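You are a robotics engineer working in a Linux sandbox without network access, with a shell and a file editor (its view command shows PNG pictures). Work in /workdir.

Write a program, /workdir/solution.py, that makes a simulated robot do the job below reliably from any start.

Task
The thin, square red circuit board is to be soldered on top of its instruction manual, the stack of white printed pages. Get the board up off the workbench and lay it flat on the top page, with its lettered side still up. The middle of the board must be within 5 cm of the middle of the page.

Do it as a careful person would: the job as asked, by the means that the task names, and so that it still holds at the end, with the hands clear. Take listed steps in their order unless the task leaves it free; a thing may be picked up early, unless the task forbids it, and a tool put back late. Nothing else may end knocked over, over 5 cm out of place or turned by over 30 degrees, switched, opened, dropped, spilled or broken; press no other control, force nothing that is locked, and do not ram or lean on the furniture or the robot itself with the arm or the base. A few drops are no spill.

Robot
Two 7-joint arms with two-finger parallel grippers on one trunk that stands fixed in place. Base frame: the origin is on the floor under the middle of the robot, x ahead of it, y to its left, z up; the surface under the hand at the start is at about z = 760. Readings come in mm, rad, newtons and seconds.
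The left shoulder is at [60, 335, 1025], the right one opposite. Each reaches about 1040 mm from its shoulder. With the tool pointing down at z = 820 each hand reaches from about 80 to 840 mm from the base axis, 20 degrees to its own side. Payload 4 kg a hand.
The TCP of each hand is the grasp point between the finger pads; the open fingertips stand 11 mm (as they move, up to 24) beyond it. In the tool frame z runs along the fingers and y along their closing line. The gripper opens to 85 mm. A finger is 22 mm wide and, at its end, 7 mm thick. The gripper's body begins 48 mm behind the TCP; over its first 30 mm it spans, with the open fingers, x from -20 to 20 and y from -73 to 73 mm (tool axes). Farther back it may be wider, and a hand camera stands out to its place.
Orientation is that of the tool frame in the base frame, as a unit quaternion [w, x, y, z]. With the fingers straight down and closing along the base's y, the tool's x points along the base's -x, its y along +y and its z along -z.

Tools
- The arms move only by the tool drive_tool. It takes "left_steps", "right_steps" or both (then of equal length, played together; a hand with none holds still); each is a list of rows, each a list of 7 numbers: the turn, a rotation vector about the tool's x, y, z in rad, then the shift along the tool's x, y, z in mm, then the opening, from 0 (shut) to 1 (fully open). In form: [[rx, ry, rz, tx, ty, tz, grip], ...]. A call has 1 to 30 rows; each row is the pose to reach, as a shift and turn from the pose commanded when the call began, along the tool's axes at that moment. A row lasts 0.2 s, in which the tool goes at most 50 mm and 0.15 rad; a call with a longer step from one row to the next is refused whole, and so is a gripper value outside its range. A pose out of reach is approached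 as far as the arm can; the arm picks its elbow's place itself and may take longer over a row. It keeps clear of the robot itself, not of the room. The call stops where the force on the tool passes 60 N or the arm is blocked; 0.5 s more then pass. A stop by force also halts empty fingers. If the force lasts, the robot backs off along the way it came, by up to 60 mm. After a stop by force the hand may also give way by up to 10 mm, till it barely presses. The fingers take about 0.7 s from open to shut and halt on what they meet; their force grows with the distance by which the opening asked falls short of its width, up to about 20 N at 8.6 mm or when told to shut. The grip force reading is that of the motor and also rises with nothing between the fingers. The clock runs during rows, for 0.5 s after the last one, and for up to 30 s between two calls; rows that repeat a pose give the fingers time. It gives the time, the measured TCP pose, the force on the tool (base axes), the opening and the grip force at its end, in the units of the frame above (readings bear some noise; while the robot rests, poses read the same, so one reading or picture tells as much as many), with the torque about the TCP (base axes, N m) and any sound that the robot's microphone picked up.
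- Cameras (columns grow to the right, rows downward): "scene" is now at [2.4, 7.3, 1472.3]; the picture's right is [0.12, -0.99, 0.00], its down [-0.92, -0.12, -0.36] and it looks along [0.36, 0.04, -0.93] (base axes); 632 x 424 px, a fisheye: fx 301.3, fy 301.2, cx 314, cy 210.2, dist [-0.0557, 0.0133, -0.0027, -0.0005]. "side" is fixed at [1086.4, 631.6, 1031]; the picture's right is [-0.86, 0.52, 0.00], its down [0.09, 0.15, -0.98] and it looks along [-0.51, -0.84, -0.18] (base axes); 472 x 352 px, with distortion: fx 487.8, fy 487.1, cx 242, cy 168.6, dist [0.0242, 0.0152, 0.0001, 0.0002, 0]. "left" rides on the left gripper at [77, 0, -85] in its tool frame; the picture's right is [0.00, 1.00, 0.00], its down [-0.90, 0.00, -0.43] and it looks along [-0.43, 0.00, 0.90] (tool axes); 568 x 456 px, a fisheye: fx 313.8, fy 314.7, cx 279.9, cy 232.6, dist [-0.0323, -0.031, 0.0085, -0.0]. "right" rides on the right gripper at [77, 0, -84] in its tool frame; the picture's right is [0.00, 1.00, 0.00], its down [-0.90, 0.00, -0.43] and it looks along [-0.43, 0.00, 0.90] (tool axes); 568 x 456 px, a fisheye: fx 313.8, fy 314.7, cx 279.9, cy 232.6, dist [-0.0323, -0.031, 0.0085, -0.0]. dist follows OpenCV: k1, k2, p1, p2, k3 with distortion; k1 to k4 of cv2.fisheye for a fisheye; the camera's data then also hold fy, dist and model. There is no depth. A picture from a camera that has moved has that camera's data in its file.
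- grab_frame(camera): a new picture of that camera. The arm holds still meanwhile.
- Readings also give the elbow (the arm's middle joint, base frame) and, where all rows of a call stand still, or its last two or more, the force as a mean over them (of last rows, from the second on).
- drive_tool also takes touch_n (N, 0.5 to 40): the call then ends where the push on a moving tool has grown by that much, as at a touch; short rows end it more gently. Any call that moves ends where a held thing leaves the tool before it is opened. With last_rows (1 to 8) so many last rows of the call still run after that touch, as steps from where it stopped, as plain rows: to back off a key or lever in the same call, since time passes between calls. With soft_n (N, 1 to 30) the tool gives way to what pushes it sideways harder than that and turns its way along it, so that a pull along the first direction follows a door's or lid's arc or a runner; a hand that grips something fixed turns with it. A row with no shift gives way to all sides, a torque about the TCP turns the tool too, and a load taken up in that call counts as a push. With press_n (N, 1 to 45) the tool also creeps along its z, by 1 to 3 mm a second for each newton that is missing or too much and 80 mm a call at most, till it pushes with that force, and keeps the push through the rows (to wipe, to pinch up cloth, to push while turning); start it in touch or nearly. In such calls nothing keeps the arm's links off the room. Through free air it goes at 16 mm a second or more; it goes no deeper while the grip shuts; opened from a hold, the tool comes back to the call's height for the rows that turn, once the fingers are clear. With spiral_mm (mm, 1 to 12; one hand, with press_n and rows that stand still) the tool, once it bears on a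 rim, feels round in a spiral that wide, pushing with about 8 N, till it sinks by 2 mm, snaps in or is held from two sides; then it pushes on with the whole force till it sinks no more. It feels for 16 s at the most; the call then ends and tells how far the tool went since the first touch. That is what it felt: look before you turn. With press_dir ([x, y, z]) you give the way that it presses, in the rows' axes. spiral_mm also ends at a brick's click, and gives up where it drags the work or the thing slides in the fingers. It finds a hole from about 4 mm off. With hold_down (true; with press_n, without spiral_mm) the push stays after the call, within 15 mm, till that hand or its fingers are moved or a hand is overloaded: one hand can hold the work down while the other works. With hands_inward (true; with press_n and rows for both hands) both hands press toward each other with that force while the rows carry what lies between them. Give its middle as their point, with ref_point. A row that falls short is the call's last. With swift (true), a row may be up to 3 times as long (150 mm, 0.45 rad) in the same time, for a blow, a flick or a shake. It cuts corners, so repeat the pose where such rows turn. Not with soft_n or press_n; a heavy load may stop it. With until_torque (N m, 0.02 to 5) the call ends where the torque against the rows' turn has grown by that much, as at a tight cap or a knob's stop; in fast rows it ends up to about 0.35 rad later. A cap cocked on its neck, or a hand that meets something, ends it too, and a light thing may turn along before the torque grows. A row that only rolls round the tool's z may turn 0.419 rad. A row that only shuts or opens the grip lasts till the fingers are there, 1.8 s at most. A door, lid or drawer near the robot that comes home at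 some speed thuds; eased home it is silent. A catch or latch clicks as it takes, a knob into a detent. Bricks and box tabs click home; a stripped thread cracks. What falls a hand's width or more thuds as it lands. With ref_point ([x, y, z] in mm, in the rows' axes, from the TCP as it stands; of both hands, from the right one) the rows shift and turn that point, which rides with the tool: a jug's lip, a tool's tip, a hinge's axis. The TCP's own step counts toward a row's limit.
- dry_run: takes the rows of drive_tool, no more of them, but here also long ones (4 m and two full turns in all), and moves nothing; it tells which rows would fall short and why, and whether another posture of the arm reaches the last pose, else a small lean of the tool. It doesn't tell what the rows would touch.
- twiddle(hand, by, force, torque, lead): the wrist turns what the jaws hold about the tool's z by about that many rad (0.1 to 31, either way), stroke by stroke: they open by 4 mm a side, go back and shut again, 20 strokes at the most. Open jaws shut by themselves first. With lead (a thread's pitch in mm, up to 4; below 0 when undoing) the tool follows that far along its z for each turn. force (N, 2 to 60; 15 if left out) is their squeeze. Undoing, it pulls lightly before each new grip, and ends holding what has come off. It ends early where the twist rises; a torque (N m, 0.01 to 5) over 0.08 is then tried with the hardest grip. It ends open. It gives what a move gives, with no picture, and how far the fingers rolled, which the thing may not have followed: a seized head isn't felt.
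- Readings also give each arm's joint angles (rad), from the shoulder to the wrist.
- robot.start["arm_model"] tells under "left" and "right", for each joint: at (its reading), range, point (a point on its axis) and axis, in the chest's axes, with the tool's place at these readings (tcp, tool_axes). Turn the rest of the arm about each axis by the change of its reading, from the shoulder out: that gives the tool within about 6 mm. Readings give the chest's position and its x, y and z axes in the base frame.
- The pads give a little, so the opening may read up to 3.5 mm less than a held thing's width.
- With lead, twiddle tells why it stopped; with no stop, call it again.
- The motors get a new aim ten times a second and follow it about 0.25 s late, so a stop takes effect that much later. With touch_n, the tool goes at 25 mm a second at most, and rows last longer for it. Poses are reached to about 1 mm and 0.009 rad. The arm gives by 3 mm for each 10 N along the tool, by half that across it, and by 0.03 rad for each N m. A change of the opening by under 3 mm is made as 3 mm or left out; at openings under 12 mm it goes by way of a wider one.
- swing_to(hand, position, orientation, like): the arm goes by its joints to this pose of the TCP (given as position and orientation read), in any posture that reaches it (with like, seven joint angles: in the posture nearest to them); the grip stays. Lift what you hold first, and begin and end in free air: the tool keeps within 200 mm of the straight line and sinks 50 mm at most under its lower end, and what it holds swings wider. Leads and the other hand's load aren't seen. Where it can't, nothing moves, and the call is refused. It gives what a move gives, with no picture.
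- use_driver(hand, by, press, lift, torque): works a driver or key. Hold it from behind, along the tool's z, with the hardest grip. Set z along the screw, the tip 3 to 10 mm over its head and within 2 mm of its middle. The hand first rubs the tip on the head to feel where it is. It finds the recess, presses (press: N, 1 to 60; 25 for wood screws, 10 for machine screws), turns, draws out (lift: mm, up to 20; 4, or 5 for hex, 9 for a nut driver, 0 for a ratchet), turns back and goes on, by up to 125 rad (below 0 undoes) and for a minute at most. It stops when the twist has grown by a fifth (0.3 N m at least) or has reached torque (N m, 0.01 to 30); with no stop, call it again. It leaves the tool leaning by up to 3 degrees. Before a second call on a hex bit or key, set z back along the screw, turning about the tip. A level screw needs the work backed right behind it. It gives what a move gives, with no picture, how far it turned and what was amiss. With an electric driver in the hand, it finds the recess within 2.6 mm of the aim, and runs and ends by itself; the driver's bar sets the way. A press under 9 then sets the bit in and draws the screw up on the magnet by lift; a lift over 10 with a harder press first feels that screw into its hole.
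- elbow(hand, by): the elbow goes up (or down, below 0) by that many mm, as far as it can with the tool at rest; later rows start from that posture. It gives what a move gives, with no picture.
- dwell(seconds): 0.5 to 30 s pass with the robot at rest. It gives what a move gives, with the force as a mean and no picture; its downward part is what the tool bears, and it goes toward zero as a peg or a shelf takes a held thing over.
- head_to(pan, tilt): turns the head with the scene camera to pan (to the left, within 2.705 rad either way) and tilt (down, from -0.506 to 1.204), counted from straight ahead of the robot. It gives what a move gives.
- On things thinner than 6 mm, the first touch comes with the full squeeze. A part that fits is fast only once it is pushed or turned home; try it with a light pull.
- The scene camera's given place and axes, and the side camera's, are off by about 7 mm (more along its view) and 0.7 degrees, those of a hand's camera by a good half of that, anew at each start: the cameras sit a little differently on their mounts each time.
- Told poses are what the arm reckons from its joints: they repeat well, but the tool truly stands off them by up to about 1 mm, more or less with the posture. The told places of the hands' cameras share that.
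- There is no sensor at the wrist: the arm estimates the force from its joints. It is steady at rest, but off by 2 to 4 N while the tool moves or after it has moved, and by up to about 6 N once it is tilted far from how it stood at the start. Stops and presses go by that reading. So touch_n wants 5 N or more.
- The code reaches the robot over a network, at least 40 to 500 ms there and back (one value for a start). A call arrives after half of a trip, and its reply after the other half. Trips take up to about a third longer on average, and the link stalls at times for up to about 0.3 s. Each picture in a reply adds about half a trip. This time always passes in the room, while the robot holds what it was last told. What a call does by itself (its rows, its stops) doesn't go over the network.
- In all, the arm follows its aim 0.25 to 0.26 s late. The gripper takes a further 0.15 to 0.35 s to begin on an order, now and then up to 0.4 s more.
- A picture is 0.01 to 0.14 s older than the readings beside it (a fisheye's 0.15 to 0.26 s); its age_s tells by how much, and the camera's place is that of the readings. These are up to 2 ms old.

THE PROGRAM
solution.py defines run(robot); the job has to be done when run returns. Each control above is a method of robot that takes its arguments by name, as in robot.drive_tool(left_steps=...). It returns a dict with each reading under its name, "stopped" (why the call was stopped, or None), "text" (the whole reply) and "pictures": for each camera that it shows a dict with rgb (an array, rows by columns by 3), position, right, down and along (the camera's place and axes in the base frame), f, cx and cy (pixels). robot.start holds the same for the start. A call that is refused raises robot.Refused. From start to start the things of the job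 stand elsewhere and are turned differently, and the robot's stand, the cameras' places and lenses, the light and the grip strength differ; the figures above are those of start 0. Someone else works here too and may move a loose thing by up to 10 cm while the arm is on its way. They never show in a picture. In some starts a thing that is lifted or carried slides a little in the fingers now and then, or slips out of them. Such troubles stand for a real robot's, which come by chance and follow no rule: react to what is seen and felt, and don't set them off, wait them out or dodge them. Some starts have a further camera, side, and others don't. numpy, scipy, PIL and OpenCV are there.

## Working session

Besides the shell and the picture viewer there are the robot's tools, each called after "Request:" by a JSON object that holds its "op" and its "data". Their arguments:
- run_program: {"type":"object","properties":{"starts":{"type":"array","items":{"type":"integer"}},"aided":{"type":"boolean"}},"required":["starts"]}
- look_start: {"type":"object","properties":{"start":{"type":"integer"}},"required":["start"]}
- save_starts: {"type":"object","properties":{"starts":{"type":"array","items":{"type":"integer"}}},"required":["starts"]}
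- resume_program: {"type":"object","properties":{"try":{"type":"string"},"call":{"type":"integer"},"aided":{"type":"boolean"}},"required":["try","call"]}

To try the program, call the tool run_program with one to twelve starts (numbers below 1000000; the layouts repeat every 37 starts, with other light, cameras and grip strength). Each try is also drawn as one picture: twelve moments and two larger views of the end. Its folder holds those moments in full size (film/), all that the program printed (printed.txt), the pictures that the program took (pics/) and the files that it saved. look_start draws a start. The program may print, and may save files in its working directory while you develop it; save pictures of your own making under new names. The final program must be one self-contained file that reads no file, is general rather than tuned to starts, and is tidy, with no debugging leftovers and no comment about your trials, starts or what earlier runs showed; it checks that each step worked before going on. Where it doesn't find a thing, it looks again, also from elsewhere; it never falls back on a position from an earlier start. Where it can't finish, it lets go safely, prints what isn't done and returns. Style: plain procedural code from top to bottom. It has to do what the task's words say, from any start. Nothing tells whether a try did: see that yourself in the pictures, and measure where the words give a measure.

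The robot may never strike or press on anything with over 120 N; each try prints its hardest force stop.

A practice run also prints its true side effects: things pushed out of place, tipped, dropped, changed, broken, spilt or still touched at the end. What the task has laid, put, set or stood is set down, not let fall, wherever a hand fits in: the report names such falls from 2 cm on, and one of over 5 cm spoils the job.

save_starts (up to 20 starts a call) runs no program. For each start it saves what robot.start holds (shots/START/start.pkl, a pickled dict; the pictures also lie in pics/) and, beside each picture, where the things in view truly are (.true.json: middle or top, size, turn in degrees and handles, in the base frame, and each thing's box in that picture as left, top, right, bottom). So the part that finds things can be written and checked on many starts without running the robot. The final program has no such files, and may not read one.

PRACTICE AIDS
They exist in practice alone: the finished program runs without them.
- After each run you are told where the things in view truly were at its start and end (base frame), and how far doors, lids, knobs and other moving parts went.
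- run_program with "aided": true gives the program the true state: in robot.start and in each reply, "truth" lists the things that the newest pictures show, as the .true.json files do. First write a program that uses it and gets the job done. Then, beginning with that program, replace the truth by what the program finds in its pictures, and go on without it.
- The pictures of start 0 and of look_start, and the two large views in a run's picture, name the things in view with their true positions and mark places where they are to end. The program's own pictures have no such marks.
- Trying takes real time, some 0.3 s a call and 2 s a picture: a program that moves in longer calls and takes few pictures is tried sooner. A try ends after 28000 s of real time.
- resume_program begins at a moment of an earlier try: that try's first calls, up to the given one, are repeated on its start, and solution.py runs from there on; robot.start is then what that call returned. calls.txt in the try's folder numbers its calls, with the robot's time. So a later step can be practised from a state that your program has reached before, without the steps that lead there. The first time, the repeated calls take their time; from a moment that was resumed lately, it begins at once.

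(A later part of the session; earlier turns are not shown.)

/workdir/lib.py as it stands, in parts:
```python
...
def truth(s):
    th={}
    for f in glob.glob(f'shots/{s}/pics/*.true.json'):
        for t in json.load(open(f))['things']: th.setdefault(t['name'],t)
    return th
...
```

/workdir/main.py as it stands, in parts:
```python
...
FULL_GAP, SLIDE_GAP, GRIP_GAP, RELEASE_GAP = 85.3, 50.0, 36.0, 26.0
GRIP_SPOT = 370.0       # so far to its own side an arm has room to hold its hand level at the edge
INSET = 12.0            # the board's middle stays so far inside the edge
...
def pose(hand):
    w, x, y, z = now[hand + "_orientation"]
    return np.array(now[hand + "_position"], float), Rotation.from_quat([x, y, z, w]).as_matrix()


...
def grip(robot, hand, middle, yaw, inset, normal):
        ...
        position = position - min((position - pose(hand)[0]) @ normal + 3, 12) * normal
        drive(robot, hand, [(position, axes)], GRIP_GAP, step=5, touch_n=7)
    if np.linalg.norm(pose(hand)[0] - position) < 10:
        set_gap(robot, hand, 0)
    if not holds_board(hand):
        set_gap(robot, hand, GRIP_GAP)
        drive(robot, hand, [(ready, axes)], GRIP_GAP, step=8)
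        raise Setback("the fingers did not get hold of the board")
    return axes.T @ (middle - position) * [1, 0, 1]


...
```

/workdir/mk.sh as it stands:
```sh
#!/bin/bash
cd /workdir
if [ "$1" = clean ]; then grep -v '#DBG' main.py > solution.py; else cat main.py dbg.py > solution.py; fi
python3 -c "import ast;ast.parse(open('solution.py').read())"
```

View /workdir/runs/007_start4/film.png

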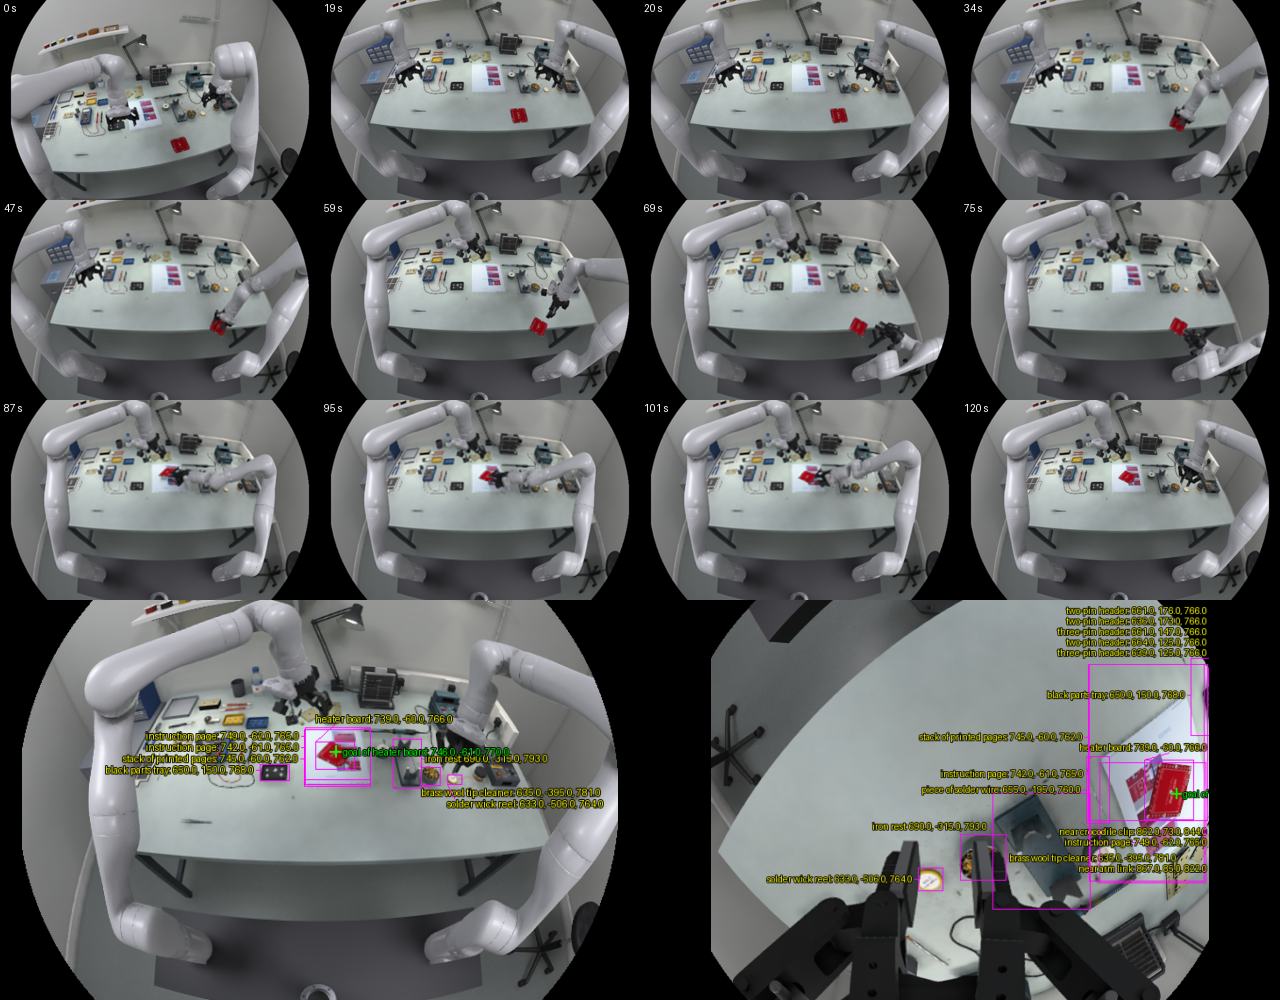

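```bash
cd /workdir && python3 - <<'E'
s=open('main.py').read()
s=s.replace("GRIP_SPOT = 370.0 ","GRIP_SPOT = 405.0 ")
s=s.replace("    return axes.T @ (middle - position) * [1, 0, 1]","    return axes.T @ (middle - pose(hand)[0]) * [1, 0, 1]")
open('main.py','w').write(s)
E
./mk.sh; python3 - <<'E'
from lib import *
for s in range(26):
    t=truth(s); b=t.get('heater board'); p=t.get('stack of printed pages')
    print(s,b and b['centre'],b and b['yaw'],p and p['centre'],p and p['yaw'],[ (k,v['centre']) for k,v in t.items() if 'tweez' in k])
E
```

```text
0 [495.0, -97.0, 761.0] -145.0 [795.0, 40.0, 762.0] -178.0 []
1 [464.0, 216.0, 761.0] 163.0 [795.0, -10.0, 762.0] -178.0 [('tweezers', [502.0, 442.0, 765.0]), ('tweezer leg', [498.0, 432.0, 765.0])]
2 [460.0, -101.0, 761.0] 97.0 [795.0, -60.0, 762.0] -178.0 [('tweezers', [502.0, 392.0, 765.0]), ('tweezer leg', [498.0, 382.0, 765.0])]
3 [523.0, 97.0, 761.0] 114.0 [795.0, -10.0, 762.0] -178.0 [('tweezers', [502.0, 442.0, 765.0]), ('tweezer leg', [498.0, 432.0, 765.0])]
4 [426.0, -242.0, 761.0] -177.0 [745.0, -60.0, 762.0] -178.0 []
5 [487.0, 98.0, 761.0] 21.0 [795.0, -10.0, 762.0] -178.0 [('tweezer leg', [498.0, 432.0, 765.0]), ('tweezers', [502.0, 442.0, 765.0])]
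6 [493.0, -123.0, 761.0] -89.0 [745.0, -60.0, 762.0] -178.0 [('tweezers', [452.0, 392.0, 765.0]), ('tweezer leg', [448.0, 382.0, 765.0])]
7 [481.0, 180.0, 761.0] 17.0 [745.0, -10.0, 762.0] -178.0 [('tweezers', [452.0, 442.0, 765.0]), ('tweezer leg', [448.0, 432.0, 765.0])]
8 [422.0, 185.0, 761.0] -93.0 [745.0, -10.0, 762.0] -178.0 [('tweezers', [452.0, 442.0, 765.0]), ('tweezer leg', [448.0, 432.0, 765.0])]
9 [589.0, 122.0, 761.0] -24.0 [795.0, -59.0, 762.0] -178.0 [('tweezers', [502.0, 392.0, 765.0]), ('tweezer leg', [498.0, 383.0, 765.0])]
10 [498.0, -24.0, 761.0] -22.0 [845.0, -59.0, 762.0] -178.0 [('tweezer leg', [548.0, 383.0, 765.0]), ('tweezers', [552.0, 392.0, 765.0])]
11 [501.0, -74.0, 761.0] 87.0 [729.0, -39.0, 762.0] -8.0 [('tweezers', [502.0, 392.0, 765.0]), ('tweezer leg', [498.0, 382.0, 765.0])]
12 [491.0, -181.0, 761.0] 128.0 [795.0, 41.0, 762.0] -178.0 []
13 [503.0, 139.0, 761.0] -28.0 [740.0, 9.0, 762.0] 172.0 [('tweezer leg', [548.0, 432.0, 765.0]), ('tweezers', [552.0, 442.0, 765.0])]
14 [537.0, 202.0, 761.0] -92.0 [722.0, -10.0, 762.0] -1.0 [('tweezer leg', [498.0, 432.0, 765.0]), ('tweezers', [502.0, 442.0, 765.0])]
15 [515.0, -78.0, 761.0] 152.0 [778.0, 19.0, 762.0] 4.0 [('tweezer leg', [548.0, 432.0, 765.0]), ('tweezers', [552.0, 442.0, 765.0])]
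16 [632.0, 224.0, 761.0] -173.0 [789.0, 42.0, 762.0] -1.0 [('tweezer leg', [548.0, 482.0, 765.0]), ('tweezers', [552.0, 492.0, 765.0])]
17 [571.0, -15.0, 761.0] 172.0 [845.0, -10.0, 762.0] -178.0 [('tweezer leg', [548.0, 432.0, 765.0]), ('tweezers', [552.0, 442.0, 765.0])]
18 [379.0, -70.0, 761.0] 67.0 [689.0, 13.0, 762.0] 175.0 []
19 [529.0, -182.0, 761.0] -98.0 [795.0, -10.0, 762.0] -178.0 []
20 [521.0, 155.0, 761.0] 94.0 [795.0, -60.0, 762.0] -178.0 [('tweezers', [502.0, 392.0, 765.0]), ('tweezer leg', [498.0, 382.0, 765.0])]
21 [508.0, 57.0, 761.0] 86.0 [795.0, 40.0, 762.0] -178.0 [('tweezer leg', [498.0, 482.0, 765.0]), ('tweezers', [502.0, 492.0, 765.0])]
22 [553.0, 176.0, 761.0] -175.0 [795.0, 40.0, 762.0] -178.0 [('tweezers', [502.0, 492.0, 765.0]), ('tweezer leg', [498.0, 482.0, 765.0])]
23 [506.0, -196.0, 761.0] -107.0 [795.0, -10.0, 762.0] -178.0 [('tweezers', [502.0, 442.0, 765.0]), ('tweezer leg', [498.0, 432.0, 765.0])]
24 [481.0, -171.0, 761.0] -2.0 [845.0, -10.0, 762.0] -178.0 [('tweezer leg', [548.0, 432.0, 765.0])]
25 [483.0, 145.0, 761.0] -55.0 [745.0, -10.0, 762.0] -178.0 [('tweezers', [452.0, 442.0, 765.0]), ('tweezer leg', [448.0, 432.0, 765.0])]
```

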